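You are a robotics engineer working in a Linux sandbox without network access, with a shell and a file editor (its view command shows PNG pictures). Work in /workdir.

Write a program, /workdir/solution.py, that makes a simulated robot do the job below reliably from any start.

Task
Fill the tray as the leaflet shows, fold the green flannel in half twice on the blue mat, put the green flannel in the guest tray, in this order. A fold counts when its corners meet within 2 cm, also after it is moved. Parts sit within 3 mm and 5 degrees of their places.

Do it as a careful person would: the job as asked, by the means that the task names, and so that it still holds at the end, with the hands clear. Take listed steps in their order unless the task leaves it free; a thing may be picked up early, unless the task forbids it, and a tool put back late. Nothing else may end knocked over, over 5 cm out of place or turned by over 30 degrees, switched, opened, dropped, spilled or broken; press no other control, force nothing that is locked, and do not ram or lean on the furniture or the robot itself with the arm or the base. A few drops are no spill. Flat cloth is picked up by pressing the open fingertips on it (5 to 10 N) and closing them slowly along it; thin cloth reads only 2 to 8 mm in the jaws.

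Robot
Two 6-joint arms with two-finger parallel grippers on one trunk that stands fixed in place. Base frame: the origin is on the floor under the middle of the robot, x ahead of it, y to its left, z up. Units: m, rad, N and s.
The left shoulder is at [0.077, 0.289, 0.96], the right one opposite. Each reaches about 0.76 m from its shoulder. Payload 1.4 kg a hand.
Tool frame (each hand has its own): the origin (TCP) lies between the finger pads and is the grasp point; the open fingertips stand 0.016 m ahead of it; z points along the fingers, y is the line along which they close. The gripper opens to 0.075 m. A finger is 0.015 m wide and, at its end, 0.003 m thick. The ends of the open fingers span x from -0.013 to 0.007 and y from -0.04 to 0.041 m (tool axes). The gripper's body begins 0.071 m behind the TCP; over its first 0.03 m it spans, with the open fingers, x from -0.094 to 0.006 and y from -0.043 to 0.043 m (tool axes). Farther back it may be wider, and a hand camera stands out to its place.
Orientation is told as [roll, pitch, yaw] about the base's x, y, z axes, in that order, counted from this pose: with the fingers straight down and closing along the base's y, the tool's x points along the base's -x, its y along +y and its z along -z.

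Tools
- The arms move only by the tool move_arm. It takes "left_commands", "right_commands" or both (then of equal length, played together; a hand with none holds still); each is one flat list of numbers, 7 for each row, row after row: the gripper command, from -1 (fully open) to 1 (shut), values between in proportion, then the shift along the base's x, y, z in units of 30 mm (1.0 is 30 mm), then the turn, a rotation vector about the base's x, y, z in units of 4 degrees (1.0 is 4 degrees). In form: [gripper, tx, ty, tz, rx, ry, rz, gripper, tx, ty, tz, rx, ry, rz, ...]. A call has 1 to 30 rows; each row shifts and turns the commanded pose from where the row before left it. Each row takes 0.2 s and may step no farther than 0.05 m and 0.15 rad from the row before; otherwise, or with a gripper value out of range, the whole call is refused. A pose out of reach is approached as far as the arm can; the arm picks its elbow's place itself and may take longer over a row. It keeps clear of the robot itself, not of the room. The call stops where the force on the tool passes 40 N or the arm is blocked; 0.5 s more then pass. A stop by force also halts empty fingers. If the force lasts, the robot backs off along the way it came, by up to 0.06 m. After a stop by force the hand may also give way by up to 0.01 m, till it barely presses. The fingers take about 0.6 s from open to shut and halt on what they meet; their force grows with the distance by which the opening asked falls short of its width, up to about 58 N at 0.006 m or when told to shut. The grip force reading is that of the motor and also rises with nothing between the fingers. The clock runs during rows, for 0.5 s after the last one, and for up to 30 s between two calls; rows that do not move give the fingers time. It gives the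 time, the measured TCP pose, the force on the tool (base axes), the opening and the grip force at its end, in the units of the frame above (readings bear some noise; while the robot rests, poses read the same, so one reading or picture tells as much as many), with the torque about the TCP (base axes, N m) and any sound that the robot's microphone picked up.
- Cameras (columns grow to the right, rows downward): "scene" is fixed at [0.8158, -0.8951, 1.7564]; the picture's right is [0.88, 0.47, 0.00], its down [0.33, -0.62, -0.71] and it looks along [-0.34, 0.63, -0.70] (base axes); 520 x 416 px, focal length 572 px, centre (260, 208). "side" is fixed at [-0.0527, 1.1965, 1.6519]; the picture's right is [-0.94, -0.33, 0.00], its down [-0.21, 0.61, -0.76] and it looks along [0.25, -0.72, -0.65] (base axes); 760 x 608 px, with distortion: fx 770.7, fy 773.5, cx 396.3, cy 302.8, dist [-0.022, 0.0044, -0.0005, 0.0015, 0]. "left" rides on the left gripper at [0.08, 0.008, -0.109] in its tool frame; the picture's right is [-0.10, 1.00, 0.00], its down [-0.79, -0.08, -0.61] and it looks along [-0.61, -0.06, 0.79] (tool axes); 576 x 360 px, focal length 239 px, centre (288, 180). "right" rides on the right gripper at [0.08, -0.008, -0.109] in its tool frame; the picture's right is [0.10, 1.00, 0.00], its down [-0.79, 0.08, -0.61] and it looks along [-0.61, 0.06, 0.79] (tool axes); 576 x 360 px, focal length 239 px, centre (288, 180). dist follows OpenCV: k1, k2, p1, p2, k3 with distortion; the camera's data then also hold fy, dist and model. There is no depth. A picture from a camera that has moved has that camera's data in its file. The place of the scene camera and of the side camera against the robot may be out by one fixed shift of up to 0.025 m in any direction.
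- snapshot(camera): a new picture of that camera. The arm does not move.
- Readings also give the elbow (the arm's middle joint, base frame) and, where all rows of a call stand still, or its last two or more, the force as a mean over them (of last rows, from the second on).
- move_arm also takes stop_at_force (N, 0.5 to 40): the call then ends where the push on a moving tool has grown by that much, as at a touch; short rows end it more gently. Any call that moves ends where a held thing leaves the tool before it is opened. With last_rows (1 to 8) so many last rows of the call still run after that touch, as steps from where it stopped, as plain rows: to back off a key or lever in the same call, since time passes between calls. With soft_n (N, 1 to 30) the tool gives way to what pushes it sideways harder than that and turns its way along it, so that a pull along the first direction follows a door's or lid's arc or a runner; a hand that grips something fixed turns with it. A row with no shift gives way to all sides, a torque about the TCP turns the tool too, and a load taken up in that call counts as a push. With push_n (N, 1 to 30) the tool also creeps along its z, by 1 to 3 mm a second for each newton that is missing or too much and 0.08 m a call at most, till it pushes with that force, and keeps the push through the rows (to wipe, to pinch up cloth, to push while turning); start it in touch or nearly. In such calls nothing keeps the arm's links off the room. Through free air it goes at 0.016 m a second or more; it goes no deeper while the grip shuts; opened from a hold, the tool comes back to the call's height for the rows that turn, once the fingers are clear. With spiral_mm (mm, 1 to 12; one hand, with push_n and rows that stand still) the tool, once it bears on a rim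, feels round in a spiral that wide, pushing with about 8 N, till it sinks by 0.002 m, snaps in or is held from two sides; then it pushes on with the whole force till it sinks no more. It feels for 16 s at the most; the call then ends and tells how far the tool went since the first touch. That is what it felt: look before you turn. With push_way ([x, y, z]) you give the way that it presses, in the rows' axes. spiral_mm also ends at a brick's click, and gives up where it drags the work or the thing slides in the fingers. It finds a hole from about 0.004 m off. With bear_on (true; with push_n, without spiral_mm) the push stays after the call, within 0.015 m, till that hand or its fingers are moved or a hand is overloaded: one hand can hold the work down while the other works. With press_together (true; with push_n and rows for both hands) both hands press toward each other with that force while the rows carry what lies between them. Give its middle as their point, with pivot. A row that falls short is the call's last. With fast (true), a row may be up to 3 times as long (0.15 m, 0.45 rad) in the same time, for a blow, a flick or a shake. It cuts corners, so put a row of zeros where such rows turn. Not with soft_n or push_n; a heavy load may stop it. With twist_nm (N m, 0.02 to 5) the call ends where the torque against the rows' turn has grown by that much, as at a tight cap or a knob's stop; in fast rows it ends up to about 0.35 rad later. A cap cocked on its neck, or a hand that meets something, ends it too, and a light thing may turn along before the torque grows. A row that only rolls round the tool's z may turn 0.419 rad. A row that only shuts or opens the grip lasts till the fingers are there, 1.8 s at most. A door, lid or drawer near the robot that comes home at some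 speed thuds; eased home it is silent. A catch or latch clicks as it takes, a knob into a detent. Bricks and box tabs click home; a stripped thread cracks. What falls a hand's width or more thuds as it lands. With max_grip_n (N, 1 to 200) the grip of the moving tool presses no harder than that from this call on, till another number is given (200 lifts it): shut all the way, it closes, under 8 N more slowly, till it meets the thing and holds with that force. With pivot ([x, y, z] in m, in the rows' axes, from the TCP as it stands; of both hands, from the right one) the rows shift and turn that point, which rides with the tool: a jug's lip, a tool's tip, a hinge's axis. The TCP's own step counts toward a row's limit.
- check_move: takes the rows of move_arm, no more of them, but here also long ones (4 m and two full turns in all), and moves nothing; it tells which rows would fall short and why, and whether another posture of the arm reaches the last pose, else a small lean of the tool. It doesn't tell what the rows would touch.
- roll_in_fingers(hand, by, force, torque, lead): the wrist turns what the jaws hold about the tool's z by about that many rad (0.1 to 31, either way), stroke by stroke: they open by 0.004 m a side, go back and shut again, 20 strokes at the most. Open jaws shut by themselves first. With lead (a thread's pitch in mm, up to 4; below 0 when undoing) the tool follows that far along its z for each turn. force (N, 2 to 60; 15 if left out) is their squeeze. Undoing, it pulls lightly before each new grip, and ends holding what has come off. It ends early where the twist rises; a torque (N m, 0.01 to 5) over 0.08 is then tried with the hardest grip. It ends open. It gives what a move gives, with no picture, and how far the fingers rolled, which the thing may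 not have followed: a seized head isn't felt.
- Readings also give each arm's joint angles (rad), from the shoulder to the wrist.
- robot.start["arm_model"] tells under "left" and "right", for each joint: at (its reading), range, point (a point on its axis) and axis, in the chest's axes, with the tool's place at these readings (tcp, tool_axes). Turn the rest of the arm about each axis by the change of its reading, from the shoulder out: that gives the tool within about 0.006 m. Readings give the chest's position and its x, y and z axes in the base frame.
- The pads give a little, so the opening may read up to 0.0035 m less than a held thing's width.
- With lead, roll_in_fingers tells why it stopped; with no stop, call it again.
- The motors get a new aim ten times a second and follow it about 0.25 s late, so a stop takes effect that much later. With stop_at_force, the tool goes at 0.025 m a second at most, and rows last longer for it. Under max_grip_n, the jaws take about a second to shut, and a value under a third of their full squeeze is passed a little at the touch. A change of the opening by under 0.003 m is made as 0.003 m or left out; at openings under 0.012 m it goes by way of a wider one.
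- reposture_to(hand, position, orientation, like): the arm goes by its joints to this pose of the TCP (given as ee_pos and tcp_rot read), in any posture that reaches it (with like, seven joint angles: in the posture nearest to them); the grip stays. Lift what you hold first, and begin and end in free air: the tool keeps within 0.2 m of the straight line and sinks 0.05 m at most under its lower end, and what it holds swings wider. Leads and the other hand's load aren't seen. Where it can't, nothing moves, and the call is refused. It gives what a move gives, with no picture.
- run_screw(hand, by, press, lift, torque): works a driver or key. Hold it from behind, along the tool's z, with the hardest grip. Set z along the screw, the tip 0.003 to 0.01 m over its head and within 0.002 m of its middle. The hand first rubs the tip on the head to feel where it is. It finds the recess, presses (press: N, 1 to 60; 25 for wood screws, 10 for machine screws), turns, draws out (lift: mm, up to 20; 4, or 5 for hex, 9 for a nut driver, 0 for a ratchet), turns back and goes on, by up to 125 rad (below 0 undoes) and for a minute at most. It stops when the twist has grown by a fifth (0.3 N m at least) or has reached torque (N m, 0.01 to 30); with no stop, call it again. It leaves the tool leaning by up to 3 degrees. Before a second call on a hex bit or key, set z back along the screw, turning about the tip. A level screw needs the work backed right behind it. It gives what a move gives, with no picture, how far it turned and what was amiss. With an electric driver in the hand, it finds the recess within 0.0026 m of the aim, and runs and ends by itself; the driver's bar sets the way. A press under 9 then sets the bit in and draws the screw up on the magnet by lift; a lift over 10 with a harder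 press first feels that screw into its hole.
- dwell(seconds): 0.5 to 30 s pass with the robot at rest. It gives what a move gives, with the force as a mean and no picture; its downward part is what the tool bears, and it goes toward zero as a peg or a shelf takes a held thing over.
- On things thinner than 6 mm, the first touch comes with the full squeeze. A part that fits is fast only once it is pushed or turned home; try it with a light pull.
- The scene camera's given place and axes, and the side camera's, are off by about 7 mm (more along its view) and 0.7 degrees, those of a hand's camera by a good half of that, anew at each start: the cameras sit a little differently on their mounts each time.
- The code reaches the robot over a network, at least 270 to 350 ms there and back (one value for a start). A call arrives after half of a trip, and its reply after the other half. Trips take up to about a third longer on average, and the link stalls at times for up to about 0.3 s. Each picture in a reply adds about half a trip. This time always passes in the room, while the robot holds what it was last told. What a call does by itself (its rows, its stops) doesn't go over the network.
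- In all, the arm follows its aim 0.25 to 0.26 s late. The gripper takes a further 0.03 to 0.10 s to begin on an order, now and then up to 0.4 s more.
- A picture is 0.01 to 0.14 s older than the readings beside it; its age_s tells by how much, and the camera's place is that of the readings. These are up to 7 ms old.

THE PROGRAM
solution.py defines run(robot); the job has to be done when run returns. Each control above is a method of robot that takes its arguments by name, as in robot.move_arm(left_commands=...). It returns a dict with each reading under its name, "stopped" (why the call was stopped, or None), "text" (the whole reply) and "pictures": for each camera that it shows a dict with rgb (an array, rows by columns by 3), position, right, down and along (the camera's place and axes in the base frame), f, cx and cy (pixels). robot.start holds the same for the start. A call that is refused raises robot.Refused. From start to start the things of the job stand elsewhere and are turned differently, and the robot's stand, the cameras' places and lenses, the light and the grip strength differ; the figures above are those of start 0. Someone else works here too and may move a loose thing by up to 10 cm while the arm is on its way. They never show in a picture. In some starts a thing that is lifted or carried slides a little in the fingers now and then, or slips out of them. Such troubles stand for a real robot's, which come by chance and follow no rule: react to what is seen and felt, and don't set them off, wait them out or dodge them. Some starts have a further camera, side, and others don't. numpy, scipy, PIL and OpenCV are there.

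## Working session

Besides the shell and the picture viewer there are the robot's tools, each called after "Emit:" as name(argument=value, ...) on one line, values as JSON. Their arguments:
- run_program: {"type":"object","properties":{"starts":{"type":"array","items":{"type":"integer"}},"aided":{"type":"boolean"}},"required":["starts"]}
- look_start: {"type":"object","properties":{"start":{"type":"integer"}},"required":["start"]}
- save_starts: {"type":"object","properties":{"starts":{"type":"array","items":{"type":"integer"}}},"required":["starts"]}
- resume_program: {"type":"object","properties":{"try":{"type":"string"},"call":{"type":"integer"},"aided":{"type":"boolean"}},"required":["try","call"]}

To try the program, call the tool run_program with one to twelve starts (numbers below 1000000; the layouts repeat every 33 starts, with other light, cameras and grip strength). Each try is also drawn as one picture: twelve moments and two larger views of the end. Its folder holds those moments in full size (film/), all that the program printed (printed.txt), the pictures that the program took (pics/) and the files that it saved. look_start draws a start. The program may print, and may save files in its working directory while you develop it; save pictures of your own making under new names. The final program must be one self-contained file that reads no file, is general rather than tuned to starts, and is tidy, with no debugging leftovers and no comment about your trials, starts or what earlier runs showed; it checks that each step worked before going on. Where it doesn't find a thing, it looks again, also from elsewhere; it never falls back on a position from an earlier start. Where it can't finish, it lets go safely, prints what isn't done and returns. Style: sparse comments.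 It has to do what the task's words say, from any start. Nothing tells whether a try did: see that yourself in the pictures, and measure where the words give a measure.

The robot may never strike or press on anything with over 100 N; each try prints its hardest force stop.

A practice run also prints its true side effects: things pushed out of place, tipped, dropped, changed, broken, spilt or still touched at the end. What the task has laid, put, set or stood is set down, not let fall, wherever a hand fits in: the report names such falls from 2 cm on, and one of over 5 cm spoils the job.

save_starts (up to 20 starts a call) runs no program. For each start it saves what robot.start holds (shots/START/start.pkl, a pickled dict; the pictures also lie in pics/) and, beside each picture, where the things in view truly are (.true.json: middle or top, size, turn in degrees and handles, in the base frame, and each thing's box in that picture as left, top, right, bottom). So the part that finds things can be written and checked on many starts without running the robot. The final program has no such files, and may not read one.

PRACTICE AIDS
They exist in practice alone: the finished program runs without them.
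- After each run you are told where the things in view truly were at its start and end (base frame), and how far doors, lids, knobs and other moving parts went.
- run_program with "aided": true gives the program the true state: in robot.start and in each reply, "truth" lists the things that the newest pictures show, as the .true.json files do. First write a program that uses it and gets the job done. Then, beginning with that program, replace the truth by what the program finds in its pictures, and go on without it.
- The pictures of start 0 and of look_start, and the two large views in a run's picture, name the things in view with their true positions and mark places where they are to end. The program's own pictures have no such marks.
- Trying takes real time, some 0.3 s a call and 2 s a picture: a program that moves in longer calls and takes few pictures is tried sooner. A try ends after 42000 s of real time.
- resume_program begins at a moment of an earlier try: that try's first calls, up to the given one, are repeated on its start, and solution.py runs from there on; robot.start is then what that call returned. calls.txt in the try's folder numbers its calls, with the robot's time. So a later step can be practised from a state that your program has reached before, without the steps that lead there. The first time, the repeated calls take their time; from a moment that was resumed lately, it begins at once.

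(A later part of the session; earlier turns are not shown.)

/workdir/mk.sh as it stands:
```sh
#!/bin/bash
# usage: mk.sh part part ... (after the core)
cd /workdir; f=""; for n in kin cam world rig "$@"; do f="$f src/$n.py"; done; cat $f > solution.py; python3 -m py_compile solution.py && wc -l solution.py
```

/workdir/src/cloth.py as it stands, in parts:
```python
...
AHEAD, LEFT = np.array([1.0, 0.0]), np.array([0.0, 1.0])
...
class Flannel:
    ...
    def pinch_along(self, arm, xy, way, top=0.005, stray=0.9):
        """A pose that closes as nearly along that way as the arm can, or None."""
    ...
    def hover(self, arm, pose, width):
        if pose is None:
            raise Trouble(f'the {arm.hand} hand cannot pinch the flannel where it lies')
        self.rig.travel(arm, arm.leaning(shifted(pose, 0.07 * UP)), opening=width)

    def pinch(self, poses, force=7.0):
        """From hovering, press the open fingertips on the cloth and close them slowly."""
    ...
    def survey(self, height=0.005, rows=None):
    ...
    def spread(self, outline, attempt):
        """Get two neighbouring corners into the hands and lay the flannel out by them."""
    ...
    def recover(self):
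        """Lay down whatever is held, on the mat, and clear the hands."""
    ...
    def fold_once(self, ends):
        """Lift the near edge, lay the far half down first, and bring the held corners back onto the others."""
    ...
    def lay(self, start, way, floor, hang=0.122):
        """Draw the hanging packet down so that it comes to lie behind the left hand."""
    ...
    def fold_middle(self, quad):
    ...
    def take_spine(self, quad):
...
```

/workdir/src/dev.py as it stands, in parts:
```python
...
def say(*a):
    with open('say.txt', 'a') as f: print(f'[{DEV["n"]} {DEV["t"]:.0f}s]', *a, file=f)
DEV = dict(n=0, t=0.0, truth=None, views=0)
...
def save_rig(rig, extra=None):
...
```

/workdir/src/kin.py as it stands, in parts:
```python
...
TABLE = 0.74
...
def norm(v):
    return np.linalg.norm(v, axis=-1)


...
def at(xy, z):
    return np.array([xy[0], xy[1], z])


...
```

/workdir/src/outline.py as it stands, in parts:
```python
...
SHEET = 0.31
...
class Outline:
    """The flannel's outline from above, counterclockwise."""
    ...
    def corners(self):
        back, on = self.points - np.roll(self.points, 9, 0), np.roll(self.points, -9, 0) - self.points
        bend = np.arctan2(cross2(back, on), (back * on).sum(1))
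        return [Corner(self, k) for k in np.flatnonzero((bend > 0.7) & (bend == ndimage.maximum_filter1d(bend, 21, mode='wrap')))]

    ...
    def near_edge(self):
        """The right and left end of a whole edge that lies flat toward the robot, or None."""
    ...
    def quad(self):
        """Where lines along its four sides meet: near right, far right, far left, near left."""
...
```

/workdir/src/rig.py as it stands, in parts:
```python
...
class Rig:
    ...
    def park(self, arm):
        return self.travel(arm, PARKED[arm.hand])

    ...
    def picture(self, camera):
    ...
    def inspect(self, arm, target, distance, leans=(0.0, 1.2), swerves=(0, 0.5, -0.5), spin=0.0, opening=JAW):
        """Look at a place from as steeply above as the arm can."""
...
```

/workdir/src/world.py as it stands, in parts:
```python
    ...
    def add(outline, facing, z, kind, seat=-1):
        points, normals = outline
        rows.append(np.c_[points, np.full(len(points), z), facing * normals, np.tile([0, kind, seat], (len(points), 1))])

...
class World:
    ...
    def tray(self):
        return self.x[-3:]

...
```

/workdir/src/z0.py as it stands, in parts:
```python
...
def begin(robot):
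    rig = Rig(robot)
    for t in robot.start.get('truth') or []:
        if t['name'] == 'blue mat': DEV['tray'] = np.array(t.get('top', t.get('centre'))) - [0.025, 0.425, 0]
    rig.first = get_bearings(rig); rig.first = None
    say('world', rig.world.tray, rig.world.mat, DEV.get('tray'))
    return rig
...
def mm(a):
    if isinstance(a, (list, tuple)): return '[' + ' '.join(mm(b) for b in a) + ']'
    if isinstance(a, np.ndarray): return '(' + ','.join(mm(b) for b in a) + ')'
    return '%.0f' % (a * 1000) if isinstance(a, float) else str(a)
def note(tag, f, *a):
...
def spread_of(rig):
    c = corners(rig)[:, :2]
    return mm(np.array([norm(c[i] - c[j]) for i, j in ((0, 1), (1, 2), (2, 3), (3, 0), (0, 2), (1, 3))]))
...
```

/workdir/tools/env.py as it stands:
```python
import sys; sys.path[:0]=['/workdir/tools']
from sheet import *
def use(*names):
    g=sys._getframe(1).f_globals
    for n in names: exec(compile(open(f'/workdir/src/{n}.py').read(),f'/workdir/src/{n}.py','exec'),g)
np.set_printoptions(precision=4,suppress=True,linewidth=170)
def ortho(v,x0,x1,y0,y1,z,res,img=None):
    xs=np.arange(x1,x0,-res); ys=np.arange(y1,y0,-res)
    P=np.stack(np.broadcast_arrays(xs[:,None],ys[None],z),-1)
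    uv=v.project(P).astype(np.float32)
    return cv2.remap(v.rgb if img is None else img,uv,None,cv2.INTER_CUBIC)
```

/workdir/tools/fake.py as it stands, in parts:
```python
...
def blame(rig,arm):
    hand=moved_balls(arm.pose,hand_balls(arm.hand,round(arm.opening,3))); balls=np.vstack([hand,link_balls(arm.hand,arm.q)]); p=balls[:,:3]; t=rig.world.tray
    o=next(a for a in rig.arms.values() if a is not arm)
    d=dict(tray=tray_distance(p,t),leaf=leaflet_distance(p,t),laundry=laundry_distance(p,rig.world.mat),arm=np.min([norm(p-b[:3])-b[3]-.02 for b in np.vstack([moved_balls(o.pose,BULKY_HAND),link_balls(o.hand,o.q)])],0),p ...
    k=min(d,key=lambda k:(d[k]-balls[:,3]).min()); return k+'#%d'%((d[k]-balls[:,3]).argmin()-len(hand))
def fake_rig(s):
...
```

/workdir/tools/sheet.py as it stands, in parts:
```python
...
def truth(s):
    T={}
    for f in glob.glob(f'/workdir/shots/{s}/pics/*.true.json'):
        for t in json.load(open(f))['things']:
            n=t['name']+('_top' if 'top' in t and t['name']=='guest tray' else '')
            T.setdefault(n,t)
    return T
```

```bash
cd /workdir && cat > src/z4.py <<'E'

TUNE = dict(mx=0.0, mw=0.07, mf=8.0, sroll=0.2)
VARIANTS = [dict(z=0.008, roll=0, open=0.05, x=0.035, away=[(0, 0.03)]),
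            dict(z=0.014, roll=0.55, open=0.022, x=0.035, away=[(-0.035, 0.022), (-0.04, 0.04)]),
            dict(z=0.016, roll=0.35, open=0.03, x=0.035, away=[(-0.03, 0.018), (-0.035, 0.04)]),
            dict(z=0.016, roll=0, open=0.06, x=0.035, away=[(0, 0.04)])]
def run(robot):
    rig = begin(robot); f = Flannel(rig)
    say('station', f.station, f.mat_corner)
    todo = [(k, 0.07) for k in np.roll(range(4), int(rig.world.tray[0] * 1e5) % 4)] + [(1, 0.0)]
    for attempt in range(12):
        try:
            o = f.survey(); ends = o.near_edge(); note('SURVEY', f, ends, o.area / SHEET ** 2)
            if ends is None:
                f.spread(o, attempt); continue
            k, beyond = todo.pop(0) if len(todo) > 1 else todo[0]
            TUNE.update(VARIANTS[k], beyond=beyond, y=0.0)
            if not beyond: TUNE['z'] += 0.006; TUNE['away'] = [(a, b + 0.006) for a, b in TUNE['away']]; save_rig(rig, DEV['tray'])
            f.fold_once(ends)
            rig.picture('scene'); c = corners(rig)
            say('RELEASE', k, beyond, [mm(c[norm(c - t).argmin()] - t) for t in f.released], mm(c - [0, 0, TABLE]))
            rig.park(f.right)
            if beyond:
                o = f.survey(); tips = [min(o.corners(), key=lambda c: norm(c.tip - t[:2] + [0.035, 0])) for t in f.released]
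                note('tips', f, [(c.tip, c.square) for c in tips])
                Outline.near_edge = (lambda real, tips=tips: lambda s: (setattr(Outline, 'near_edge', real), [c.tip for c in tips] if all(c.square for c in tips) else real(s))[1])(Outline.near_edge)
                continue
            o = f.survey(0.008); q = o.quad(); note('FOLD1', f, q, spread_of(rig))
            for k in (0, 3): rig.inspect(f.left, at(q[k], TABLE), 0.17)
            save_rig(rig, DEV['tray'])
            f.fold_middle(q)
            for n in range(3):
                o = f.survey(0.014, q.mean(0)[1] + np.array([-0.16, -0.02])); q = o.quad(); note('FOLD2', f, q, spread_of(rig))
                rig.inspect(f.left, at(q[0], TABLE), 0.17)
                if n == 0: save_rig(rig, DEV['tray'])
                if n < 2:
                    f.take_spine(q); f.lay((q[0] + q[1]) / 2 + [0, 0.01], LEFT, 0)
            break
        except Trouble as e:
            note('TROUBLE', f, str(e), [t.name for t in traceback.extract_tb(e.__traceback__)[1:4]]); f.recover()
E
cat > tools/f1.py <<'E'
from fake import *
import fake
fake.TUNE=dict(mx=0.0, mw=0.07, mf=8.0, sroll=0.2,z=0.014, roll=0.55, open=0.022, x=0.035, away=[(-0.035, 0.022), (-0.04, 0.04)],beyond=.07,y=0); fake.note=lambda *a:None
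class O:
    found=True
    def __init__(s,w,v,h=0,near=None): s.near=near
    def tail(s,way): return (s.near+[0,.01],-way) if s.near is not None else (f.station+[.03,.13],AHEAD)
    def corner_near(s,spot,i,w):
        c=O(0,0); c.tip=spot; return c
fake.Outline=O
seen=set()
for s in (map(int,sys.argv[1:]) if sys.argv[1:] else range(33)):
    key=tuple(truth(s)['blue mat']['top'])
    if key in seen: continue
    seen.add(key)
    rig=fake_rig(s); f=Flannel(rig); L,R=f.left,f.right; rig.look=lambda a:None; out=[]
    c=np.array(truth(s)['green flannel']['centre'][:2])
    def pe(o,a): p=f.pinch_along(L,c+[.06,0],AHEAD,.008,.5); f.hover(L,p,.055); f.pinch({L:p})
    f.pick_edge=pe; f.hanging_length=lambda:.38; f.follow_corner=lambda v,c,a,b:c
    def step(n,fn):
        rig.low=9
        try: fn(); out.append(f'{n}:{rig.low*1000:.0f} {rig.why}' if rig.low<.005 else '.')
        except Trouble as e: out.append(f'{n}:!{e}@'+'/'.join(t.name for t in traceback.extract_tb(e.__traceback__)[2:5]))
    import traceback
    step('sv',f.survey); step('spread',lambda:f.spread(None,0)); step('sv',f.survey)
    step('f1',lambda:f.fold_once([f.station,f.station+[0,.31]])); step('pk',lambda:rig.park(R)); step('sv',f.survey)
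    o=np.array([max(f.mat_corner[0] + 0.045, 0.29), f.station[1] + 0.013])
    step('f2',lambda:f.fold_middle(o+np.array([[0,0],[.155,0],[.155,.31],[0,.31]])))
    step('stow',lambda:f.take_spine(o+np.array([[0,0],[.155,0],[.155,.16],[0,.16]])))
    print(s,f.mat_corner.round(2),(f.station-f.mat_corner).round(3),' '.join(out),flush=True)
E
sed -i 's/plate=np.r_\[robot_distance(hand\[:,:3\]),np.ones(10)\])/plate=np.r_[robot_distance(hand[:,:3]),np.ones(10)],links=np.r_[np.ones(len(hand)),norm(link_balls(arm.hand,arm.q)[:,None,:3]-link_balls(o.hand,o.q)[:,:3]).min(1)-.17+balls[-10:,3]])/' tools/fake.py
./mk.sh setup outline cloth z0 z4 dev; cd tools; time python3 f1.py
```

```text
1743 solution.py
0 [0.27 0.14] [0.06  0.052] . spread:-5 l:arm#-1@spread/pinch[0.38 0.33 0.81] . . . . . .
1 [0.32 0.04] [0.06  0.105] . spread:-1 r:arm#-59@spread/trail/both/carry/move[0.55 0.17 0.91] . . . . . .
2 [0.22 0.09] [0.075 0.055] . spread:2 l:arm#-1@spread/trail/both/carry/move[0.36 0.32 0.86] . f1:4 r:plate#-7@fold_once/glide[0.28 0.17 0.77] . . . .
4 [0.27 0.04] [0.06  0.105] . spread:-2 l:arm#-1@spread/pinch[0.38 0.28 0.81] . . . . . .
5 [0.32 0.19] [0.024 0.016] . spread:-8 l:arm#-1@spread/pinch[0.4  0.34 0.79] . . . . . .
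6 [0.27 0.09] [0.06  0.055] . spread:-2 l:arm#-1@spread/pinch[0.38 0.28 0.81] . . . . . .
8 [0.27 0.19] [0.042 0.032] . spread:-3 l:arm#-1@spread/hover[0.37 0.36 0.82] . . . . . .
9 [0.22 0.14] [0.075 0.048] . spread:0 l:arm#-1@spread/hover[0.35 0.32 0.82] . f1:4 r:plate#-7@fold_once/glide[0.28 0.22 0.77] . . . .
11 [0.17 0.19] [0.125 0.044] . spread:-0 l:arm#-1@spread/pinch[0.35 0.37 0.81] . f1:4 r:plate#-7@fold_once/glide[0.28 0.26 0.77] . . . .
15 [0.17 0.24] [0.125 0.012] . spread:-1 l:arm#-1@spread/pinch[0.35 0.39 0.79] . f1:3 r:links#9@fold_once/move[0.28 0.28 0.82] . . . .
18 [0.22 0.04] [0.075 0.105] . spread:2 l:arm#-1@spread/trail/both/carry/move[0.36 0.32 0.86] . f1:4 r:plate#-7@fold_once/glide[0.28 0.17 0.77] . . . .
24 [0.32 0.09] [0.06  0.055] . spread:-4 r:links#7@spread/take_tail/hover[0.39 0.18 0.81] . . . . . .
27 [0.22 0.24] [0.075 0.012] . spread:-1 l:arm#-1@spread/pinch[0.35 0.39 0.79] . f1:3 r:links#9@fold_once/move[0.28 0.28 0.82] . . . .
31 [0.27 0.24] [0.025 0.012] . spread:-1 l:arm#-1@spread/pinch[0.35 0.39 0.79] . . . . . .
real	1m3.393s
user	1m2.467s
sys	0m0.113s
```

Emit:
run_program(starts=[0,2,6,9,10,18,4,16], aided=true)

```text
start 0: the program ran to its end; ended at 427 s after 157 calls; force stops 0; side effects: none; picture: runs/023_start0/film.png
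truly, at the start (base frame, m): green mini bottle middle [0.665, -0.061, 0.781], turned 22.0 degrees; orange mini bottle middle [0.614, -0.189, 0.781], turned -105.0 degrees; pink mini bottle middle [0.569, -0.277, 0.781], turned 121.0 degrees; mini toothpaste middle [0.668, -0.148, 0.782], turned 118.0 degrees; teal dish middle [0.326, -0.172, 0.749], turned -90.0 degrees; lilac soap middle [0.413, -0.186, 0.751], turned -32.0 degrees; china pot middle [0.439, -0.294, 0.762], turned -32.0 degrees; red votive candle middle [0.5, -0.188, 0.754], turned 49.0 degrees; bamboo lid middle [0.354, -0.287, 0.753], turned 105.0 degrees; green flannel middle [0.51, 0.286, 0.764], its own corners [[0.596, 0.283, 0.748], [0.507, 0.253, 0.743], [0.554, 0.227, 0.76], [0.446, 0.427, 0.744]], 22% lying open; blue mat top [0.48, 0.425, 0.74], turned 90.0 degrees; guest tray top [0.398, 0.0, 0.748], turned -90.0 degrees; guest tray middle [0.455, 0.0, 0.754], turned -90.0 degrees
truly, at the end (base frame, m): green mini bottle middle [0.665, -0.061, 0.781], turned 22.0 degrees; orange mini bottle middle [0.614, -0.189, 0.781], turned -105.0 degrees; pink mini bottle middle [0.569, -0.277, 0.781], turned 121.0 degrees; mini toothpaste middle [0.668, -0.148, 0.782], turned 118.0 degrees; teal dish middle [0.326, -0.172, 0.749], turned -90.0 degrees; lilac soap middle [0.413, -0.186, 0.751], turned -32.0 degrees; china pot middle [0.439, -0.294, 0.762], turned -32.0 degrees; red votive candle middle [0.5, -0.188, 0.754], turned 49.0 degrees; bamboo lid middle [0.354, -0.287, 0.753], turned 105.0 degrees; green flannel middle [0.498, 0.328, 0.747], its own corners [[0.507, 0.479, 0.753], [0.47, 0.201, 0.748], [0.399, 0.156, 0.758], [0.354, 0.463, 0.743]], 67% lying open; blue mat top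 [0.48, 0.425, 0.74], turned 90.0 degrees; guest tray top [0.398, 0.0, 0.748], turned -90.0 degrees; folded cream t-shirt middle [0.449, 0.804, 0.77], turned -89.0 degrees; folded pink t-shirt middle [0.446, 0.811, 0.79], turned -90.0 degrees; folded blue t-shirt middle [0.453, 0.808, 0.75], turned -91.0 degrees; yellow t-shirt middle [0.783, 0.585, 0.764], its own corners (two of the hem, then the upper outer ends) [[0.757, 0.537, 0.742], [0.726, 0.603, 0.742], [0.752, 0.632, 0.741], [0.84, 0.506, 0.746]], the middle of its top edge [0.779, 0.635, 0.75], 26% lying open

start 2: the program ran to its end; ended at 909 s after 332 calls; force stops 0; side effects: none; picture: runs/023_start2/film.png
truly, at the start (base frame, m): green mini bottle middle [0.484, -0.312, 0.781], turned 25.0 degrees; orange mini bottle middle [0.557, -0.269, 0.781], turned 180.0 degrees; pink mini bottle middle [0.586, -0.36, 0.781], turned -149.0 degrees; mini toothpaste middle [0.378, -0.36, 0.782], turned -60.0 degrees; teal dish middle [0.289, -0.229, 0.749], turned -91.0 degrees; lilac soap middle [0.36, -0.208, 0.751], turned -96.0 degrees; china pot middle [0.312, -0.322, 0.762], turned 76.0 degrees; red votive candle middle [0.61, -0.131, 0.754], turned -76.0 degrees; bamboo lid middle [0.473, -0.238, 0.753], turned 68.0 degrees; green flannel middle [0.465, 0.23, 0.764], its own corners [[0.541, 0.268, 0.754], [0.481, 0.2, 0.744], [0.532, 0.205, 0.761], [0.343, 0.319, 0.743]], 23% lying open; blue mat top [0.43, 0.375, 0.74], turned 90.0 degrees; guest tray top [0.348, -0.05, 0.748], turned -90.0 degrees; guest tray middle [0.405, -0.05, 0.754], turned -90.0 degrees
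truly, at the end (base frame, m): green mini bottle middle [0.484, -0.312, 0.781], turned 25.0 degrees; orange mini bottle middle [0.557, -0.269, 0.781], turned 180.0 degrees; pink mini bottle middle [0.586, -0.36, 0.781], turned -149.0 degrees; mini toothpaste middle [0.378, -0.36, 0.782], turned -60.0 degrees; teal dish middle [0.289, -0.229, 0.749], turned -91.0 degrees; lilac soap middle [0.36, -0.208, 0.751], turned -96.0 degrees; china pot middle [0.312, -0.322, 0.762], turned 76.0 degrees; red votive candle middle [0.61, -0.131, 0.754], turned -76.0 degrees; bamboo lid middle [0.473, -0.238, 0.753], turned 68.0 degrees; green flannel middle [0.432, 0.308, 0.747], its own corners [[0.325, 0.169, 0.751], [0.47, 0.123, 0.753], [0.412, 0.418, 0.752], [0.321, 0.483, 0.744]], 62% lying open; blue mat top [0.43, 0.375, 0.74], turned 90.0 degrees; guest tray top [0.348, -0.05, 0.748], turned -90.0 degrees; yellow t-shirt middle [0.733, 0.535, 0.764], its own corners (two of the hem, then the upper outer ends) [[0.707, 0.487, 0.742], [0.676, 0.553, 0.742], [0.702, 0.582, 0.741], [0.79, 0.456, 0.746]], the middle of its top edge [0.729, 0.585, 0.75], 26% lying open; folded cream t-shirt middle [0.399, 0.754, 0.77], turned -89.0 degrees; folded pink t-shirt middle [0.396, 0.761, 0.79], turned -90.0 degrees; folded blue t-shirt middle [0.403, 0.758, 0.75], turned -91.0 degrees

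start 6: the program ran to its end; ended at 738 s after 281 calls; force stops 0; side effects: none; picture: runs/023_start6/film.png
truly, at the start (base frame, m): green mini bottle middle [0.584, -0.289, 0.781], turned 81.0 degrees; orange mini bottle middle [0.463, -0.328, 0.781], turned -167.0 degrees; pink mini bottle middle [0.676, -0.307, 0.781], turned -47.0 degrees; mini toothpaste middle [0.614, -0.229, 0.782], turned 120.0 degrees; teal dish middle [0.321, -0.23, 0.749], turned -81.0 degrees; lilac soap middle [0.412, -0.238, 0.751], turned -70.0 degrees; china pot middle [0.397, -0.338, 0.762], turned 24.0 degrees; red votive candle middle [0.525, -0.236, 0.754], turned 26.0 degrees; bamboo lid middle [0.319, -0.365, 0.753], turned 104.0 degrees; green flannel middle [0.557, 0.279, 0.763], its own corners [[0.635, 0.363, 0.745], [0.57, 0.247, 0.744], [0.623, 0.244, 0.748], [0.446, 0.385, 0.743]], 24% lying open; blue mat top [0.48, 0.375, 0.74], turned 90.0 degrees; guest tray top [0.398, -0.05, 0.748], turned -90.0 degrees; guest tray middle [0.455, -0.05, 0.754], turned -90.0 degrees
truly, at the end (base frame, m): green mini bottle middle [0.584, -0.289, 0.781], turned 81.0 degrees; orange mini bottle middle [0.463, -0.328, 0.781], turned -167.0 degrees; pink mini bottle middle [0.676, -0.307, 0.781], turned -47.0 degrees; mini toothpaste middle [0.614, -0.229, 0.782], turned 120.0 degrees; teal dish middle [0.321, -0.23, 0.749], turned -81.0 degrees; lilac soap middle [0.412, -0.238, 0.751], turned -70.0 degrees; china pot middle [0.397, -0.338, 0.762], turned 24.0 degrees; red votive candle middle [0.525, -0.236, 0.754], turned 26.0 degrees; bamboo lid middle [0.319, -0.365, 0.753], turned 104.0 degrees; green flannel middle [0.407, 0.335, 0.753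], its own corners [[0.324, 0.314, 0.743], [0.349, 0.238, 0.753], [0.335, 0.243, 0.744], [0.38, 0.232, 0.747]], 28% lying open; blue mat top [0.48, 0.375, 0.74], turned 90.0 degrees; guest tray top [0.398, -0.05, 0.748], turned -90.0 degrees; guest tray middle [0.455, -0.05, 0.754], turned -90.0 degrees

start 9: the program ran to its end; ended at 260 s after 124 calls; force stops 0; side effects: none; picture: runs/023_start9/film.png
truly, at the start (base frame, m): green mini bottle middle [0.587, -0.152, 0.781], turned 86.0 degrees; orange mini bottle middle [0.507, -0.269, 0.781], turned -39.0 degrees; pink mini bottle middle [0.686, -0.29, 0.781], turned 153.0 degrees; mini toothpaste middle [0.521, -0.18, 0.782], turned -87.0 degrees; teal dish middle [0.597, -0.236, 0.749], turned 178.0 degrees; lilac soap middle [0.39, -0.162, 0.751], turned -15.0 degrees; china pot middle [0.37, -0.289, 0.762], turned -177.0 degrees; red votive candle middle [0.446, -0.256, 0.754], turned 76.0 degrees; bamboo lid middle [0.301, -0.207, 0.753], turned -108.0 degrees; green flannel middle [0.425, 0.26, 0.763], its own corners [[0.536, 0.303, 0.745], [0.425, 0.225, 0.743], [0.467, 0.199, 0.762], [0.366, 0.398, 0.743]], 24% lying open; blue mat top [0.43, 0.425, 0.74], turned 90.0 degrees; guest tray top [0.348, 0.0, 0.748], turned -90.0 degrees; guest tray middle [0.405, 0.0, 0.754], turned -90.0 degrees
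truly, at the end (base frame, m): green mini bottle middle [0.587, -0.152, 0.781], turned 86.0 degrees; orange mini bottle middle [0.507, -0.269, 0.781], turned -39.0 degrees; pink mini bottle middle [0.686, -0.29, 0.781], turned 153.0 degrees; mini toothpaste middle [0.521, -0.18, 0.782], turned -87.0 degrees; teal dish middle [0.597, -0.236, 0.749], turned 178.0 degrees; lilac soap middle [0.39, -0.162, 0.751], turned -15.0 degrees; china pot middle [0.37, -0.289, 0.762], turned -177.0 degrees; red votive candle middle [0.446, -0.256, 0.754], turned 76.0 degrees; bamboo lid middle [0.301, -0.207, 0.753], turned -108.0 degrees; green flannel middle [0.458, 0.342, 0.749], its own corners [[0.429, 0.459, 0.776], [0.46, 0.198, 0.75], [0.367, 0.174, 0.744], [0.311, 0.479, 0.743]], 62% lying open; blue mat top [0.43, 0.425, 0.74], turned 90.0 degrees; guest tray top [0.348, 0.0, 0.748], turned -90.0 degrees

start 10: the program ran to its end; ended at 1337 s after 420 calls; force stops 0; side effects: none; picture: runs/023_start10/film.png
truly, at the start (base frame, m): green mini bottle middle [0.602, -0.314, 0.781], turned -179.0 degrees; orange mini bottle middle [0.532, -0.281, 0.781], turned 100.0 degrees; pink mini bottle middle [0.293, -0.266, 0.781], turned -176.0 degrees; mini toothpaste middle [0.406, -0.165, 0.782], turned 78.0 degrees; teal dish middle [0.247, -0.172, 0.749], turned -66.0 degrees; lilac soap middle [0.341, -0.172, 0.751], turned -158.0 degrees; china pot middle [0.466, -0.261, 0.762], turned -29.0 degrees; red votive candle middle [0.522, -0.183, 0.754], turned 86.0 degrees; bamboo lid middle [0.228, -0.276, 0.753], turned -104.0 degrees; green flannel middle [0.469, 0.302, 0.764], its own corners [[0.552, 0.327, 0.744], [0.474, 0.277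, 0.743], [0.534, 0.274, 0.76], [0.374, 0.419, 0.745]], 21% lying open; blue mat top [0.43, 0.425, 0.74], turned 90.0 degrees; guest tray top [0.348, 0.0, 0.748], turned -90.0 degrees; guest tray middle [0.405, 0.0, 0.754], turned -90.0 degrees
truly, at the end (base frame, m): green mini bottle middle [0.602, -0.314, 0.781], turned -179.0 degrees; orange mini bottle middle [0.532, -0.281, 0.781], turned 100.0 degrees; pink mini bottle middle [0.293, -0.266, 0.781], turned -176.0 degrees; mini toothpaste middle [0.406, -0.165, 0.782], turned 78.0 degrees; teal dish middle [0.247, -0.172, 0.749], turned -66.0 degrees; lilac soap middle [0.341, -0.172, 0.751], turned -158.0 degrees; china pot middle [0.466, -0.261, 0.762], turned -29.0 degrees; red votive candle middle [0.522, -0.183, 0.754], turned 86.0 degrees; bamboo lid middle [0.228, -0.276, 0.753], turned -104.0 degrees; green flannel middle [0.387, 0.364, 0.746], its own corners [[0.348, 0.524, 0.744], [0.35, 0.207, 0.743], [0.299, 0.2, 0.749], [0.278, 0.508, 0.749]], 56% lying open; blue mat top [0.43, 0.425, 0.74], turned 90.0 degrees; guest tray top [0.348, 0.0, 0.748], turned -90.0 degrees

start 18: the program ran to its end; ended at 1256 s after 399 calls; force stops 0; side effects: none; picture: runs/023_start18/film.png
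truly, at the start (base frame, m): green mini bottle middle [0.362, -0.352, 0.781], turned -119.0 degrees; orange mini bottle middle [0.528, -0.388, 0.781], turned 168.0 degrees; pink mini bottle middle [0.501, -0.314, 0.781], turned 33.0 degrees; mini toothpaste middle [0.514, -0.245, 0.782], turned -159.0 degrees; teal dish middle [0.261, -0.274, 0.749], turned -111.0 degrees; lilac soap middle [0.588, -0.278, 0.751], turned 97.0 degrees; china pot middle [0.3, -0.433, 0.762], turned 31.0 degrees; red votive candle middle [0.619, -0.373, 0.754], turned 3.0 degrees; bamboo lid middle [0.389, -0.283, 0.753], turned -143.0 degrees; green flannel middle [0.48, 0.215, 0.763], its own corners [[0.553, 0.305, 0.744], [0.493, 0.182, 0.743], [0.546, 0.185, 0.751], [0.366, 0.314, 0.743]], 24% lying open; blue mat top [0.43, 0.325, 0.74], turned 90.0 degrees; guest tray top [0.348, -0.1, 0.748], turned -90.0 degrees; guest tray middle [0.405, -0.1, 0.754], turned -90.0 degrees
truly, at the end (base frame, m): green mini bottle middle [0.362, -0.352, 0.781], turned -119.0 degrees; orange mini bottle middle [0.528, -0.388, 0.781], turned 168.0 degrees; pink mini bottle middle [0.501, -0.314, 0.781], turned 33.0 degrees; mini toothpaste middle [0.514, -0.245, 0.782], turned -159.0 degrees; teal dish middle [0.261, -0.274, 0.749], turned -111.0 degrees; lilac soap middle [0.588, -0.278, 0.751], turned 97.0 degrees; china pot middle [0.3, -0.433, 0.762], turned 31.0 degrees; red votive candle middle [0.619, -0.373, 0.754], turned 3.0 degrees; bamboo lid middle [0.389, -0.283, 0.753], turned -143.0 degrees; green flannel middle [0.315, 0.236, 0.757], its own corners [[0.294, 0.13, 0.755], [0.322, 0.293, 0.754], [0.402, 0.369, 0.743], [0.293, 0.107, 0.743]], 29% lying open; blue mat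 top [0.43, 0.325, 0.74], turned 90.0 degrees; guest tray top [0.348, -0.1, 0.748], turned -90.0 degrees; folded pink t-shirt middle [0.396, 0.711, 0.79], turned -90.0 degrees; folded cream t-shirt middle [0.399, 0.704, 0.77], turned -89.0 degrees; folded blue t-shirt middle [0.403, 0.708, 0.75], turned -91.0 degrees; blue bath cup middle [0.275, 0.865, 0.756], turned 90.0 degrees

start 4: the program ran to its end; ended at 1168 s after 388 calls; force stops 0; side effects: none; picture: runs/023_start4/film.png
truly, at the start (base frame, m): green mini bottle middle [0.486, -0.259, 0.781], turned 156.0 degrees; orange mini bottle middle [0.667, -0.344, 0.781], turned 94.0 degrees; pink mini bottle middle [0.305, -0.247, 0.781], turned -176.0 degrees; mini toothpaste middle [0.657, -0.404, 0.782], turned -177.0 degrees; teal dish middle [0.395, -0.266, 0.749], turned 89.0 degrees; lilac soap middle [0.43, -0.352, 0.751], turned 29.0 degrees; china pot middle [0.601, -0.32, 0.762], turned 166.0 degrees; red votive candle middle [0.512, -0.409, 0.754], turned 168.0 degrees; bamboo lid middle [0.345, -0.372, 0.753], turned -112.0 degrees; green flannel middle [0.526, 0.157, 0.764], its own corners [[0.612, 0.175, 0.749], [0.527, 0.133, 0.743], [0.583, 0.119, 0.752], [0.439, 0.28, 0.743]], 21% lying open; blue mat top [0.48, 0.325, 0.74], turned 90.0 degrees; guest tray top [0.398, -0.1, 0.748], turned -90.0 degrees; guest tray middle [0.455, -0.1, 0.754], turned -90.0 degrees
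truly, at the end (base frame, m): green mini bottle middle [0.486, -0.259, 0.781], turned 156.0 degrees; orange mini bottle middle [0.667, -0.344, 0.781], turned 94.0 degrees; pink mini bottle middle [0.305, -0.247, 0.781], turned -176.0 degrees; mini toothpaste middle [0.657, -0.404, 0.782], turned -177.0 degrees; teal dish middle [0.395, -0.266, 0.749], turned 89.0 degrees; lilac soap middle [0.43, -0.352, 0.751], turned 29.0 degrees; china pot middle [0.601, -0.32, 0.762], turned 166.0 degrees; red votive candle middle [0.512, -0.409, 0.754], turned 168.0 degrees; bamboo lid middle [0.345, -0.372, 0.753], turned -112.0 degrees; green flannel middle [0.362, 0.231, 0.76], its own corners [[0.438, 0.329, 0.744], [0.296, 0.156, 0.748], [0.355, 0.18, 0.757], [0.352, 0.197, 0.744]], 29% lying open; blue mat top [0.48, 0.325, 0.74], turned 90.0 degrees; guest tray top [0.398, -0.1, 0.748], turned -90.0 degrees; folded pink t-shirt middle [0.446, 0.711, 0.79], turned -90.0 degrees; folded cream t-shirt middle [0.449, 0.704, 0.77], turned -89.0 degrees; folded blue t-shirt middle [0.453, 0.708, 0.75], turned -91.0 degrees; blue bath cup middle [0.325, 0.865, 0.756], turned 90.0 degrees

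start 16: the program ran to its end; ended at 1082 s after 362 calls; force stops 0; side effects: none; picture: runs/023_start16/film.png
truly, at the start (base frame, m): green mini bottle middle [0.665, -0.198, 0.781], turned -11.0 degrees; orange mini bottle middle [0.459, -0.217, 0.781], turned -73.0 degrees; pink mini bottle middle [0.529, -0.358, 0.781], turned 8.0 degrees; mini toothpaste middle [0.636, -0.28, 0.782], turned 115.0 degrees; teal dish middle [0.329, -0.25, 0.749], turned 60.0 degrees; lilac soap middle [0.573, -0.291, 0.751], turned -118.0 degrees; china pot middle [0.426, -0.31, 0.762], turned -31.0 degrees; red votive candle middle [0.527, -0.209, 0.754], turned 121.0 degrees; bamboo lid middle [0.304, -0.346, 0.753], turned 65.0 degrees; green flannel middle [0.431, 0.221, 0.765], its own corners [[0.492, 0.326, 0.744], [0.439, 0.199, 0.743], [0.502, 0.232, 0.753], [0.319, 0.308, 0.743]], 24% lying open; blue mat top [0.48, 0.375, 0.74], turned 90.0 degrees; guest tray top [0.398, -0.05, 0.748], turned -90.0 degrees; guest tray middle [0.455, -0.05, 0.754], turned -90.0 degrees
truly, at the end (base frame, m): green mini bottle middle [0.665, -0.198, 0.781], turned -11.0 degrees; orange mini bottle middle [0.459, -0.217, 0.781], turned -73.0 degrees; pink mini bottle middle [0.529, -0.358, 0.781], turned 8.0 degrees; mini toothpaste middle [0.636, -0.28, 0.782], turned 115.0 degrees; teal dish middle [0.329, -0.25, 0.749], turned 60.0 degrees; lilac soap middle [0.573, -0.291, 0.751], turned -118.0 degrees; china pot middle [0.426, -0.31, 0.762], turned -31.0 degrees; red votive candle middle [0.527, -0.209, 0.754], turned 121.0 degrees; bamboo lid middle [0.304, -0.346, 0.753], turned 65.0 degrees; green flannel middle [0.545, 0.3, 0.753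], its own corners [[0.563, 0.147, 0.749], [0.516, 0.441, 0.743], [0.422, 0.355, 0.748], [0.587, 0.135, 0.743]], 38% lying open; blue mat top [0.48, 0.375, 0.74], turned 90.0 degrees; guest tray top [0.398, -0.05, 0.748], turned -90.0 degrees; yellow t-shirt middle [0.783, 0.535, 0.764], its own corners (two of the hem, then the upper outer ends) [[0.757, 0.487, 0.742], [0.726, 0.553, 0.742], [0.752, 0.582, 0.741], [0.84, 0.456, 0.746]], the middle of its top edge [0.779, 0.585, 0.75], 26% lying open; folded cream t-shirt middle [0.449, 0.754, 0.77], turned -89.0 degrees; folded pink t-shirt middle [0.446, 0.761, 0.79], turned -90.0 degrees; folded blue t-shirt middle [0.453, 0.758, 0.75], turned -91.0 degrees
```

```bash
cd /workdir && for s in 0 9 2; do echo == $s; sed 's/| T .*open/open/' runs/023_start$s/say.txt | cut -c1-170 | head -60; done
```

```text
== 0
[28 54s] world [ 0.4574 -0.0007 -0.0035] [ 0.4838  0.4246 -0.0031] [0.455 0.    0.74 ]
[28 54s] station [0.3338 0.1966] [0.2738 0.1446]
[32 60s] SURVEY None 226 open 0.22
[41 94s] length 315 open 0.13 | l 3 (31,59,8) w4.5
[44 106s] tail (-13,-16) (533,846) [1 1 1 1 1 0 0 0 0] open 0.22 | l 3 (41,52,-23) w4.5
[50 125s] tail taken open 0.2 | l 3 (41,52,-23) w4.5 | r 1 (-34,16,7) w6.5
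[57 154s] apex (41,184) (974,-227) open 0.58 | r 1 (-25,34,4) w6.5
[63 168s] apex taken open 0.58 | l 0 (-0,2,2) w4.3 | r 1 (-23,35,3) w6.5
[73 202s] SURVEY [(402,158) (358,461)] 708 open 0.67
[76 211s] TROUBLE a corner is not where it was [fold_once take_near_corners] open 0.67
[81 223s] SURVEY [(402,157) (358,460)] 708 open 0.67
[84 232s] TROUBLE a corner is not where it was [fold_once take_near_corners] open 0.67
[89 244s] SURVEY [(402,156) (358,460)] 708 open 0.67
[92 253s] TROUBLE a corner is not where it was [fold_once take_near_corners] open 0.67
[97 265s] SURVEY [(402,156) (358,459)] 708 open 0.67
[100 274s] TROUBLE a corner is not where it was [fold_once take_near_corners] open 0.67
[105 286s] SURVEY [(402,156) (358,460)] 708 open 0.67
[108 295s] TROUBLE a corner is not where it was [fold_once take_near_corners] open 0.67
[113 307s] SURVEY [(402,156) (358,459)] 709 open 0.67
[116 316s] TROUBLE a corner is not where it was [fold_once take_near_corners] open 0.67
[121 328s] SURVEY [(402,156) (358,460)] 708 open 0.67
[124 337s] TROUBLE a corner is not where it was [fold_once take_near_corners] open 0.67
[129 349s] SURVEY [(402,156) (358,460)] 707 open 0.67
[132 358s] TROUBLE a corner is not where it was [fold_once take_near_corners] open 0.67
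[137 370s] SURVEY [(402,156) (358,460)] 709 open 0.67
[140 379s] TROUBLE a corner is not where it was [fold_once take_near_corners] open 0.67
[145 391s] SURVEY [(402,156) (358,460)] 709 open 0.67
[148 400s] TROUBLE a corner is not where it was [fold_once take_near_corners] open 0.67
[153 412s] SURVEY [(402,156) (358,460)] 708 open 0.67
[156 421s] TROUBLE a corner is not where it was [fold_once take_near_corners] open 0.67
[157 427s] cpu 12.971025897
== 9
[28 54s] world [ 0.4064  0.0008 -0.0008] [ 0.4318  0.4264 -0.0007] [0.405 0.    0.74 ]
[28 54s] station [0.295  0.1944] [0.2218 0.1464]
[32 60s] SURVEY None 245 open 0.24
[41 93s] length 303 open 0.14 | l 3 (89,43,-42) w6.0
[44 104s] tail (2,-73) (517,856) [1 1 1 1 1 1 1 1 1] open 0.28 | l 3 (85,20,-79) w4.5
[50 123s] tail taken open 0.27 | l 3 (86,19,-79) w4.5 | r 1 (3,-25,9) w6.7
[57 142s] apex (67,110) (963,269) open 0.48 | r 1 (-11,-22,-1) w7.0
[63 159s] apex taken open 0.48 | l 0 (-1,-5,18) w4.5 | r 1 (-11,-22,-0) w7.0
[73 189s] SURVEY [(368,176) (313,479)] 658 open 0.62
[73 189s] TROUBLE the right hand cannot pinch the flannel where it lies [fold_once take_near_corners hover] open 0.62
[78 196s] SURVEY [(368,177) (313,480)] 659 open 0.62
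[78 196s] TROUBLE the right hand cannot pinch the flannel where it lies [fold_once take_near_corners hover] open 0.62
[83 203s] SURVEY [(368,176) (313,479)] 658 open 0.62
[83 203s] TROUBLE the right hand cannot pinch the flannel where it lies [fold_once take_near_corners hover] open 0.62
[88 210s] SURVEY [(368,176) (313,480)] 659 open 0.62
[88 210s] TROUBLE the right hand cannot pinch the flannel where it lies [fold_once take_near_corners hover] open 0.62
[93 216s] SURVEY [(368,176) (313,479)] 659 open 0.62
[93 216s] TROUBLE the right hand cannot pinch the flannel where it lies [fold_once take_near_corners hover] open 0.62
[98 223s] SURVEY [(367,177) (313,480)] 659 open 0.62
[98 223s] TROUBLE the right hand cannot pinch the flannel where it lies [fold_once take_near_corners hover] open 0.62
[103 230s] SURVEY [(368,176) (313,480)] 659 open 0.62
[103 230s] TROUBLE the right hand cannot pinch the flannel where it lies [fold_once take_near_corners hover] open 0.62
[108 237s] SURVEY [(368,177) (313,480)] 659 open 0.62
[108 237s] TROUBLE the right hand cannot pinch the flannel where it lies [fold_once take_near_corners hover] open 0.62
[113 244s] SURVEY [(368,177) (313,480)] 659 open 0.62
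[113 244s] TROUBLE the right hand cannot pinch the flannel where it lies [fold_once take_near_corners hover] open 0.62
[118 251s] SURVEY [(367,177) (313,480)] 659 open 0.62
[118 251s] TROUBLE the right hand cannot pinch the flannel where it lies [fold_once take_near_corners hover] open 0.62
[123 258s] SURVEY [(367,177) (313,480)] 659 open 0.62
[123 258s] TROUBLE the right hand cannot pinch the flannel where it lies [fold_once take_near_corners hover] open 0.62
[124 260s] cpu 9.08856466
== 2
[28 55s] world [ 0.411  -0.053  -0.0055] [ 0.4381  0.3721 -0.0048] [ 0.405 -0.05   0.74 ]
[28 55s] station [0.295 0.15 ] [0.2281 0.0921]
[32 61s] SURVEY None 238 open 0.23
[41 95s] length 318 open 0.14 | l 3 (25,65,-59) w6.2
[44 106s] tail (-36,1) (511,859) [1 1 1 0 0 1 1 1 1] open 0.25 | l 3 (66,61,-69) w5.9
[50 125s] tail taken open 0.23 | l 3 (67,60,-69) w5.9 | r 1 (14,-12,8) w8.7
[57 144s] apex (74,126) (996,87) open 0.38 | r 1 (-8,-14,4) w8.4
[63 161s] apex taken open 0.4 | l 0 (-0,10,20) w7.7 | r 1 (-8,-15,5) w8.4
[73 196s] SURVEY [(409,94) (324,397)] 607 open 0.57
[76 204s] corner right (412,94) (3,-0) open 0.57
[77 204s] corner left (326,397) (2,-0) open 0.57
[82 226s] near taken open 0.52 | l 3 (-6,10,-1) w6.2 | r 2 (2,-10,7) w5.6
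[87 238s] laid [(364,155) (346,467)] open 0.51 | l 3 (-3,10,-2) w4.0 | r 2 (-3,-11,4) w5.6
[89 243s] down [(3,0,19) (-3,-2,14)] open 0.53 | l 3 (-3,10,-2) w4.0 | r 2 (-6,-10,3) w5.6
[93 249s] RELEASE 1 0.07 ['(30,-17,-16)', '(-12,6,-11)'] ((343,467,3),(361,151,3),(288,152,3),(296,455,3))
[98 261s] tips [[(290,154) True] [(292,466) True]] open 0.57
[102 267s] SURVEY [(290,154) (292,466)] 621 open 0.57
[105 276s] corner right (293,157) (3,3) open 0.57
[106 276s] corner left (293,465) (1,-1) open 0.57
[111 293s] near taken open 0.53 | l 3 (-3,5,-1) w5.9 | r 2 (-1,-27,3) w8.4
[116 304s] laid [(398,160) (393,473)] open 0.47 | l 3 (-4,5,-1) w5.9 | r 2 (-5,-26,3) w4.3
[118 308s] down [(4,-2,16) (1,-0,19)] open 0.52 | l 3 (-4,6,-2) w5.9 | r 2 (-7,-25,5) w4.3
[122 324s] RELEASE 2 0.07 ['(29,-20,-13)', '(-24,4,-16)'] ((389,473,3),(395,156,3),(332,153,3),(335,458,3))
[127 336s] tips [[(334,154) True] [(329,473) True]] open 0.55
[131 342s] SURVEY [(334,154) (329,473)] 583 open 0.55
[134 351s] corner right (333,162) (-1,9) open 0.55
[135 351s] corner left (328,473) (-1,-0) open 0.55
[140 368s] near taken open 0.5 | l 3 (-2,-2,-0) w3.7 | r 2 (-6,-33,3) w6.5
[145 379s] laid [(402,152) (383,466)] open 0.46 | l 3 (-2,-3,-1) w3.7 | r 2 (-9,-32,-2) w6.5
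[147 384s] down [(4,-2,17) (6,-0,19)] open 0.48 | l 3 (-4,-2,-0) w3.7 | r 2 (-8,-32,4) w6.5
[151 389s] RELEASE 3 0.07 ['(30,-18,-14)', '(-25,-4,-16)'] ((378,464,5),(399,148,3),(336,137,3),(330,442,3))
[156 402s] tips [[(337,138) False] [(328,454) True]] open 0.54
[160 408s] SURVEY None 570 open 0.54
[169 436s] length 219 open 0.14 | l 1 (-18,-19,-113) w8.7
[169 436s] TROUBLE no corner hangs clear [spread] open 0.14 | l 1 (-18,-19,-113) w8.7
[179 457s] SURVEY None 343 open 0.31
[188 490s] length 264 open 0.12 | l 2 (-24,-16,-33) w6.8
[188 490s] TROUBLE no corner hangs clear [spread] open 0.12 | l 2 (-24,-16,-33) w6.8
[198 515s] SURVEY None 292 open 0.27
[203 532s] TROUBLE the flannel is not in the fingers [spread pick_edge pinch] open 0.27 | l 2 (3,-3,24) w0.0
[210 544s] SURVEY None 293 open 0.28
[215 559s] TROUBLE the flannel is not in the fingers [spread pick_edge pinch] open 0.28 | l 2 (-70,-25,5) w0.0
[222 572s] SURVEY None 298 open 0.28
[226 583s] STOP stopped in row 8 (left hand): the held thing left the tool; the commanded pose is now the measured one []
[232 601s] length 243 open 0.12 | l 0 (-41,14,-37) w7.4
[232 601s] TROUBLE no corner hangs clear [spread] open 0.12 | l 0 (-41,14,-37) w7.4
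[242 621s] SURVEY None 437 open 0.41
[251 655s] length 300 open 0.12 | l 2 (-60,7,-47) w6.2
[254 666s] tail (13,-53) (639,769) [1 1 1 1 1 1 0 0 0] open 0.27 | l 2 (-77,2,2) w6.2
[260 680s] tail taken open 0.22 | l 2 (-77,6,1) w6.2 | r 0 (7,-8,-5) w8.7
[267 699s] apex (83,174) (950,-312) open 0.34 | r 0 (-3,-8,-8) w8.1
[273 717s] apex taken open 0.35 | l 1 (-3,5,2) w6.8 | r 0 (-3,-8,-9) w8.1
[283 746s] SURVEY None 336 open 0.32
[288 767s] TROUBLE the flannel is not in the fingers [spread pick_edge pinch] open 0.32 | l 0 (-59,-14,5) w0.0
[295 780s] SURVEY None 353 open 0.34
[304 813s] length 363 open 0.14 | l 3 (39,46,21) w3.7
[307 824s] tail (-43,-38) (657,754) [1 1 1 1 1 1 1 1 1] open 0.34 | l 3 (53,35,-11) w3.7
[313 843s] tail taken open 0.33 | l 3 (53,35,-10) w3.7 | r 1 (-3,0,-0) w3.7
[320 867s] apex (59,151) (1000,28) open 0.39 | r 1 (-3,4,-0) w3.7
[326 880s] apex taken open 0.39 | l 2 (-3,-5,-1) w3.7 | r 1 (-4,4,-0) w3.7
```

```bash
cd /workdir && for s in 6 10 18 4 16; do echo == $s; grep -E "RELEASE|TROUBLE|FOLD|near taken|middle|spine|Error|SURVEY" runs/023_start$s/say.txt | sed 's/| T .*open/open/; s/\[fold_once /[/; s/TROUBLE the/TR/; s/open 0/o/' | grep -v "SURVEY None" | cut -c1-150 | awk '{k=$3$4$5$6; if(k!=p) print; p=k}' | head -26; done
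```

```text
== 6
[74 200s] SURVEY [(332,141) (321,455)] 843 o.79
[83 231s] near taken o.67 | l 3 (1,10,-2) w4.4 | r 2 (1,-16,0) w5.7
[94 255s] RELEASE 1 0.07 ['(-40,-14,-11)', '(38,12,-12)'] ((385,474,3),(383,159,3),(304,165,4),(301,472,3))
[103 274s] SURVEY [(305,166) (303,472)] 653 o.61
[112 304s] near taken o.56 | l 3 (0,13,3) w5.9 | r 2 (0,-21,-3) w5.3
[123 327s] RELEASE 2 0.07 ['(-36,-16,-13)', '(35,20,-16)'] ((374,472,4),(377,156,3),(305,163,3),(298,464,3))
[132 346s] SURVEY [(307,165) (299,464)] 631 o.58
[141 377s] near taken o.55 | l 3 (0,14,-2) w4.2 | r 2 (0,-27,4) w4.3
[152 399s] RELEASE 3 0.07 ['(-21,-27,2)', '(30,23,-17)'] ((374,460,3),(382,146,6),(322,142,10),(298,449,3))
[161 419s] SURVEY [(322,145) (298,448)] 625 o.58
[170 444s] near taken o.54 | l 3 (-1,14,-1) w4.2 | r 2 (-1,-25,4) w4.4
[183 477s] TR lower half does not lie flat [fold_once] o.5 | l 3 (1,14,-1) w4.2 | r 2 (-5,-25,-1) w4.3
[194 511s] SURVEY [(368,137) (327,447)] 722 o.67
[203 541s] near taken o.58 | l 0 (-1,13,-1) w6.8 | r 1 (-0,-21,4) w5.3
[218 584s] RELEASE 1 0.0 ['(-27,-14,-10)', '(-32,17,-13)'] ((312,471,9),(299,165,10),(289,161,4),(310,479,3))
[223 597s] FOLD1 ((284,160),(448,152),(461,476),(306,476)) (306,11,319,8,311,314) o.51
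[233 619s] middle taken o.4 | l 1 (-70,-122,-9) w8.1
[243 650s] FOLD2 ((300,202),(455,195),(459,359),(301,375)) (54,4,35,35,53,33) o.26
[251 668s] spine taken o.22 | l 0 (-72,-57,-18) w11.1
[261 689s] FOLD2 ((310,214),(470,227),(460,394),(299,400)) (68,10,46,87,61,37) o.28
[269 711s] spine taken o.24 | l 0 (-67,-59,-19) w10.4
[279 733s] FOLD2 ((330,225),(494,255),(473,418),(314,410)) (80,15,46,99,72,32) o.28
== 10
[164 518s] TROUBLE no corner hangs clear [spread] o.12 | l 2 (55,52,-55) w6.0
[216 681s] SURVEY [(263,186) (289,503)] 840 o.77
[225 712s] near taken o.72 | l 1 (-2,-4,10) w4.4 | r 2 (-3,-16,-1) w6.0
[236 736s] RELEASE 3 0.07 ['(-26,-18,-12)', '(-21,2,-17)'] ((373,531,4),(318,520,3),(295,214,3),(350,216,3))
[254 786s] TROUBLE no corner hangs clear [spread] o.15 | l 3 (36,-35,-128) w4.3
[390 1245s] SURVEY [(295,217) (324,532)] 809 o.76
[399 1282s] near taken o.66 | l 3 (-1,10,13) w6.0 | r 2 (-5,-18,21) w4.4
[410 1315s] RELEASE 0 0.07 ['(-22,-24,-2)', '(30,20,-7)'] ((350,522,4),(352,205,3),(301,198,9),(280,506,9))
[419 1335s] SURVEY [(300,198) (282,507)] 616 o.56
[419 1335s] TR right hand cannot pinch the flannel where it lies [take_near_corners hover] o.56
== 18
[41 106s] TROUBLE no corner hangs clear [spread] o.12 | l 2 (52,50,-59) w6.5
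[142 428s] TR flannel is not in the fingers [spread pinch check_hold] o.36 | l 0 (-40,-29,-137) w0.0 | r 3 (-3,18,-38) w8.6
[182 547s] TR left hand cannot pinch the flannel where it lies [spread hover] o.32 | r 2 (-2,2,-2) w3.9
[200 608s] TROUBLE no corner hangs clear [spread] o.12 | l 2 (18,13,25) w8.8
[276 860s] TR left hand cannot pinch the flannel where it lies [spread hover] o.38 | r 3 (-6,6,8) w4.9
== 4
[148 427s] TR left hand cannot pinch the flannel where it lies [spread hover] o.25 | r 1 (-12,-23,-9) w7.2
[166 499s] TROUBLE no corner hangs clear [spread] o.14 | l 1 (106,18,-81) w7.6
[202 598s] TR flannel is not in the fingers [spread pick_edge pinch] o.25 | l 0 (-71,-14,-13) w0.0
[259 779s] TROUBLE no corner hangs clear [spread] o.11 | l 0 (11,110,-21) w5.0
[313 945s] SURVEY [(359,167) (389,476)] 687 o.64
[317 954s] TROUBLE a hand cannot pinch the flannel where it lies [take_near_corners pinch] o.64
[322 968s] SURVEY [(359,167) (389,477)] 687 o.64
[331 999s] near taken o.58 | l 3 (7,9,1) w5.8 | r 2 (1,-16,5) w8.3
[344 1031s] TR lower half does not lie flat [fold_once] o.54 | l 3 (5,8,1) w5.4 | r 2 (-1,-18,2) w7.2
[383 1149s] TR left hand cannot pinch the flannel where it lies [spread hover] o.34 | r 2 (4,15,-4) w7.6
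== 16
[117 356s] SURVEY [(321,149) (376,456)] 731 o.69
[126 382s] near taken o.59 | l 3 (2,12,-0) w6.6 | r 2 (-4,-20,2) w6.0
[137 405s] RELEASE 1 0.07 ['(-37,-15,-15)', '(-24,13,-12)'] ((378,474,3),(365,157,3),(296,166,3),(315,472,3))
[174 510s] TR left hand cannot pinch the flannel where it lies [spread hover] o.42 | r 0 (-17,-65,11) w6.4
[193 571s] TROUBLE no corner hangs clear [spread] o.16 | l 2 (-21,-20,-136) w3.9
[227 663s] TR flannel is not in the fingers [spread pick_edge pinch] o.24 | l 3 (-62,-62,-15) w0.0
[243 714s] TROUBLE no corner hangs clear [spread] o.11 | l 0 (-8,-30,-11) w6.2
[318 929s] TR flannel is not in the fingers [spread pick_edge pinch] o.28 | l 1 (-16,-28,9) w0.0
```

```bash
cd /workdir/tools && python3 vw.py 023_start2 75 160 && cp ../v/a.png ../v/b.png
```

```text
[76, 77, 82, 86, 87, 89, 93, 96, 98, 100, 102, 105, 106, 111, 115, 116, 118, 122, 125, 127, 129, 131, 134, 135]
```

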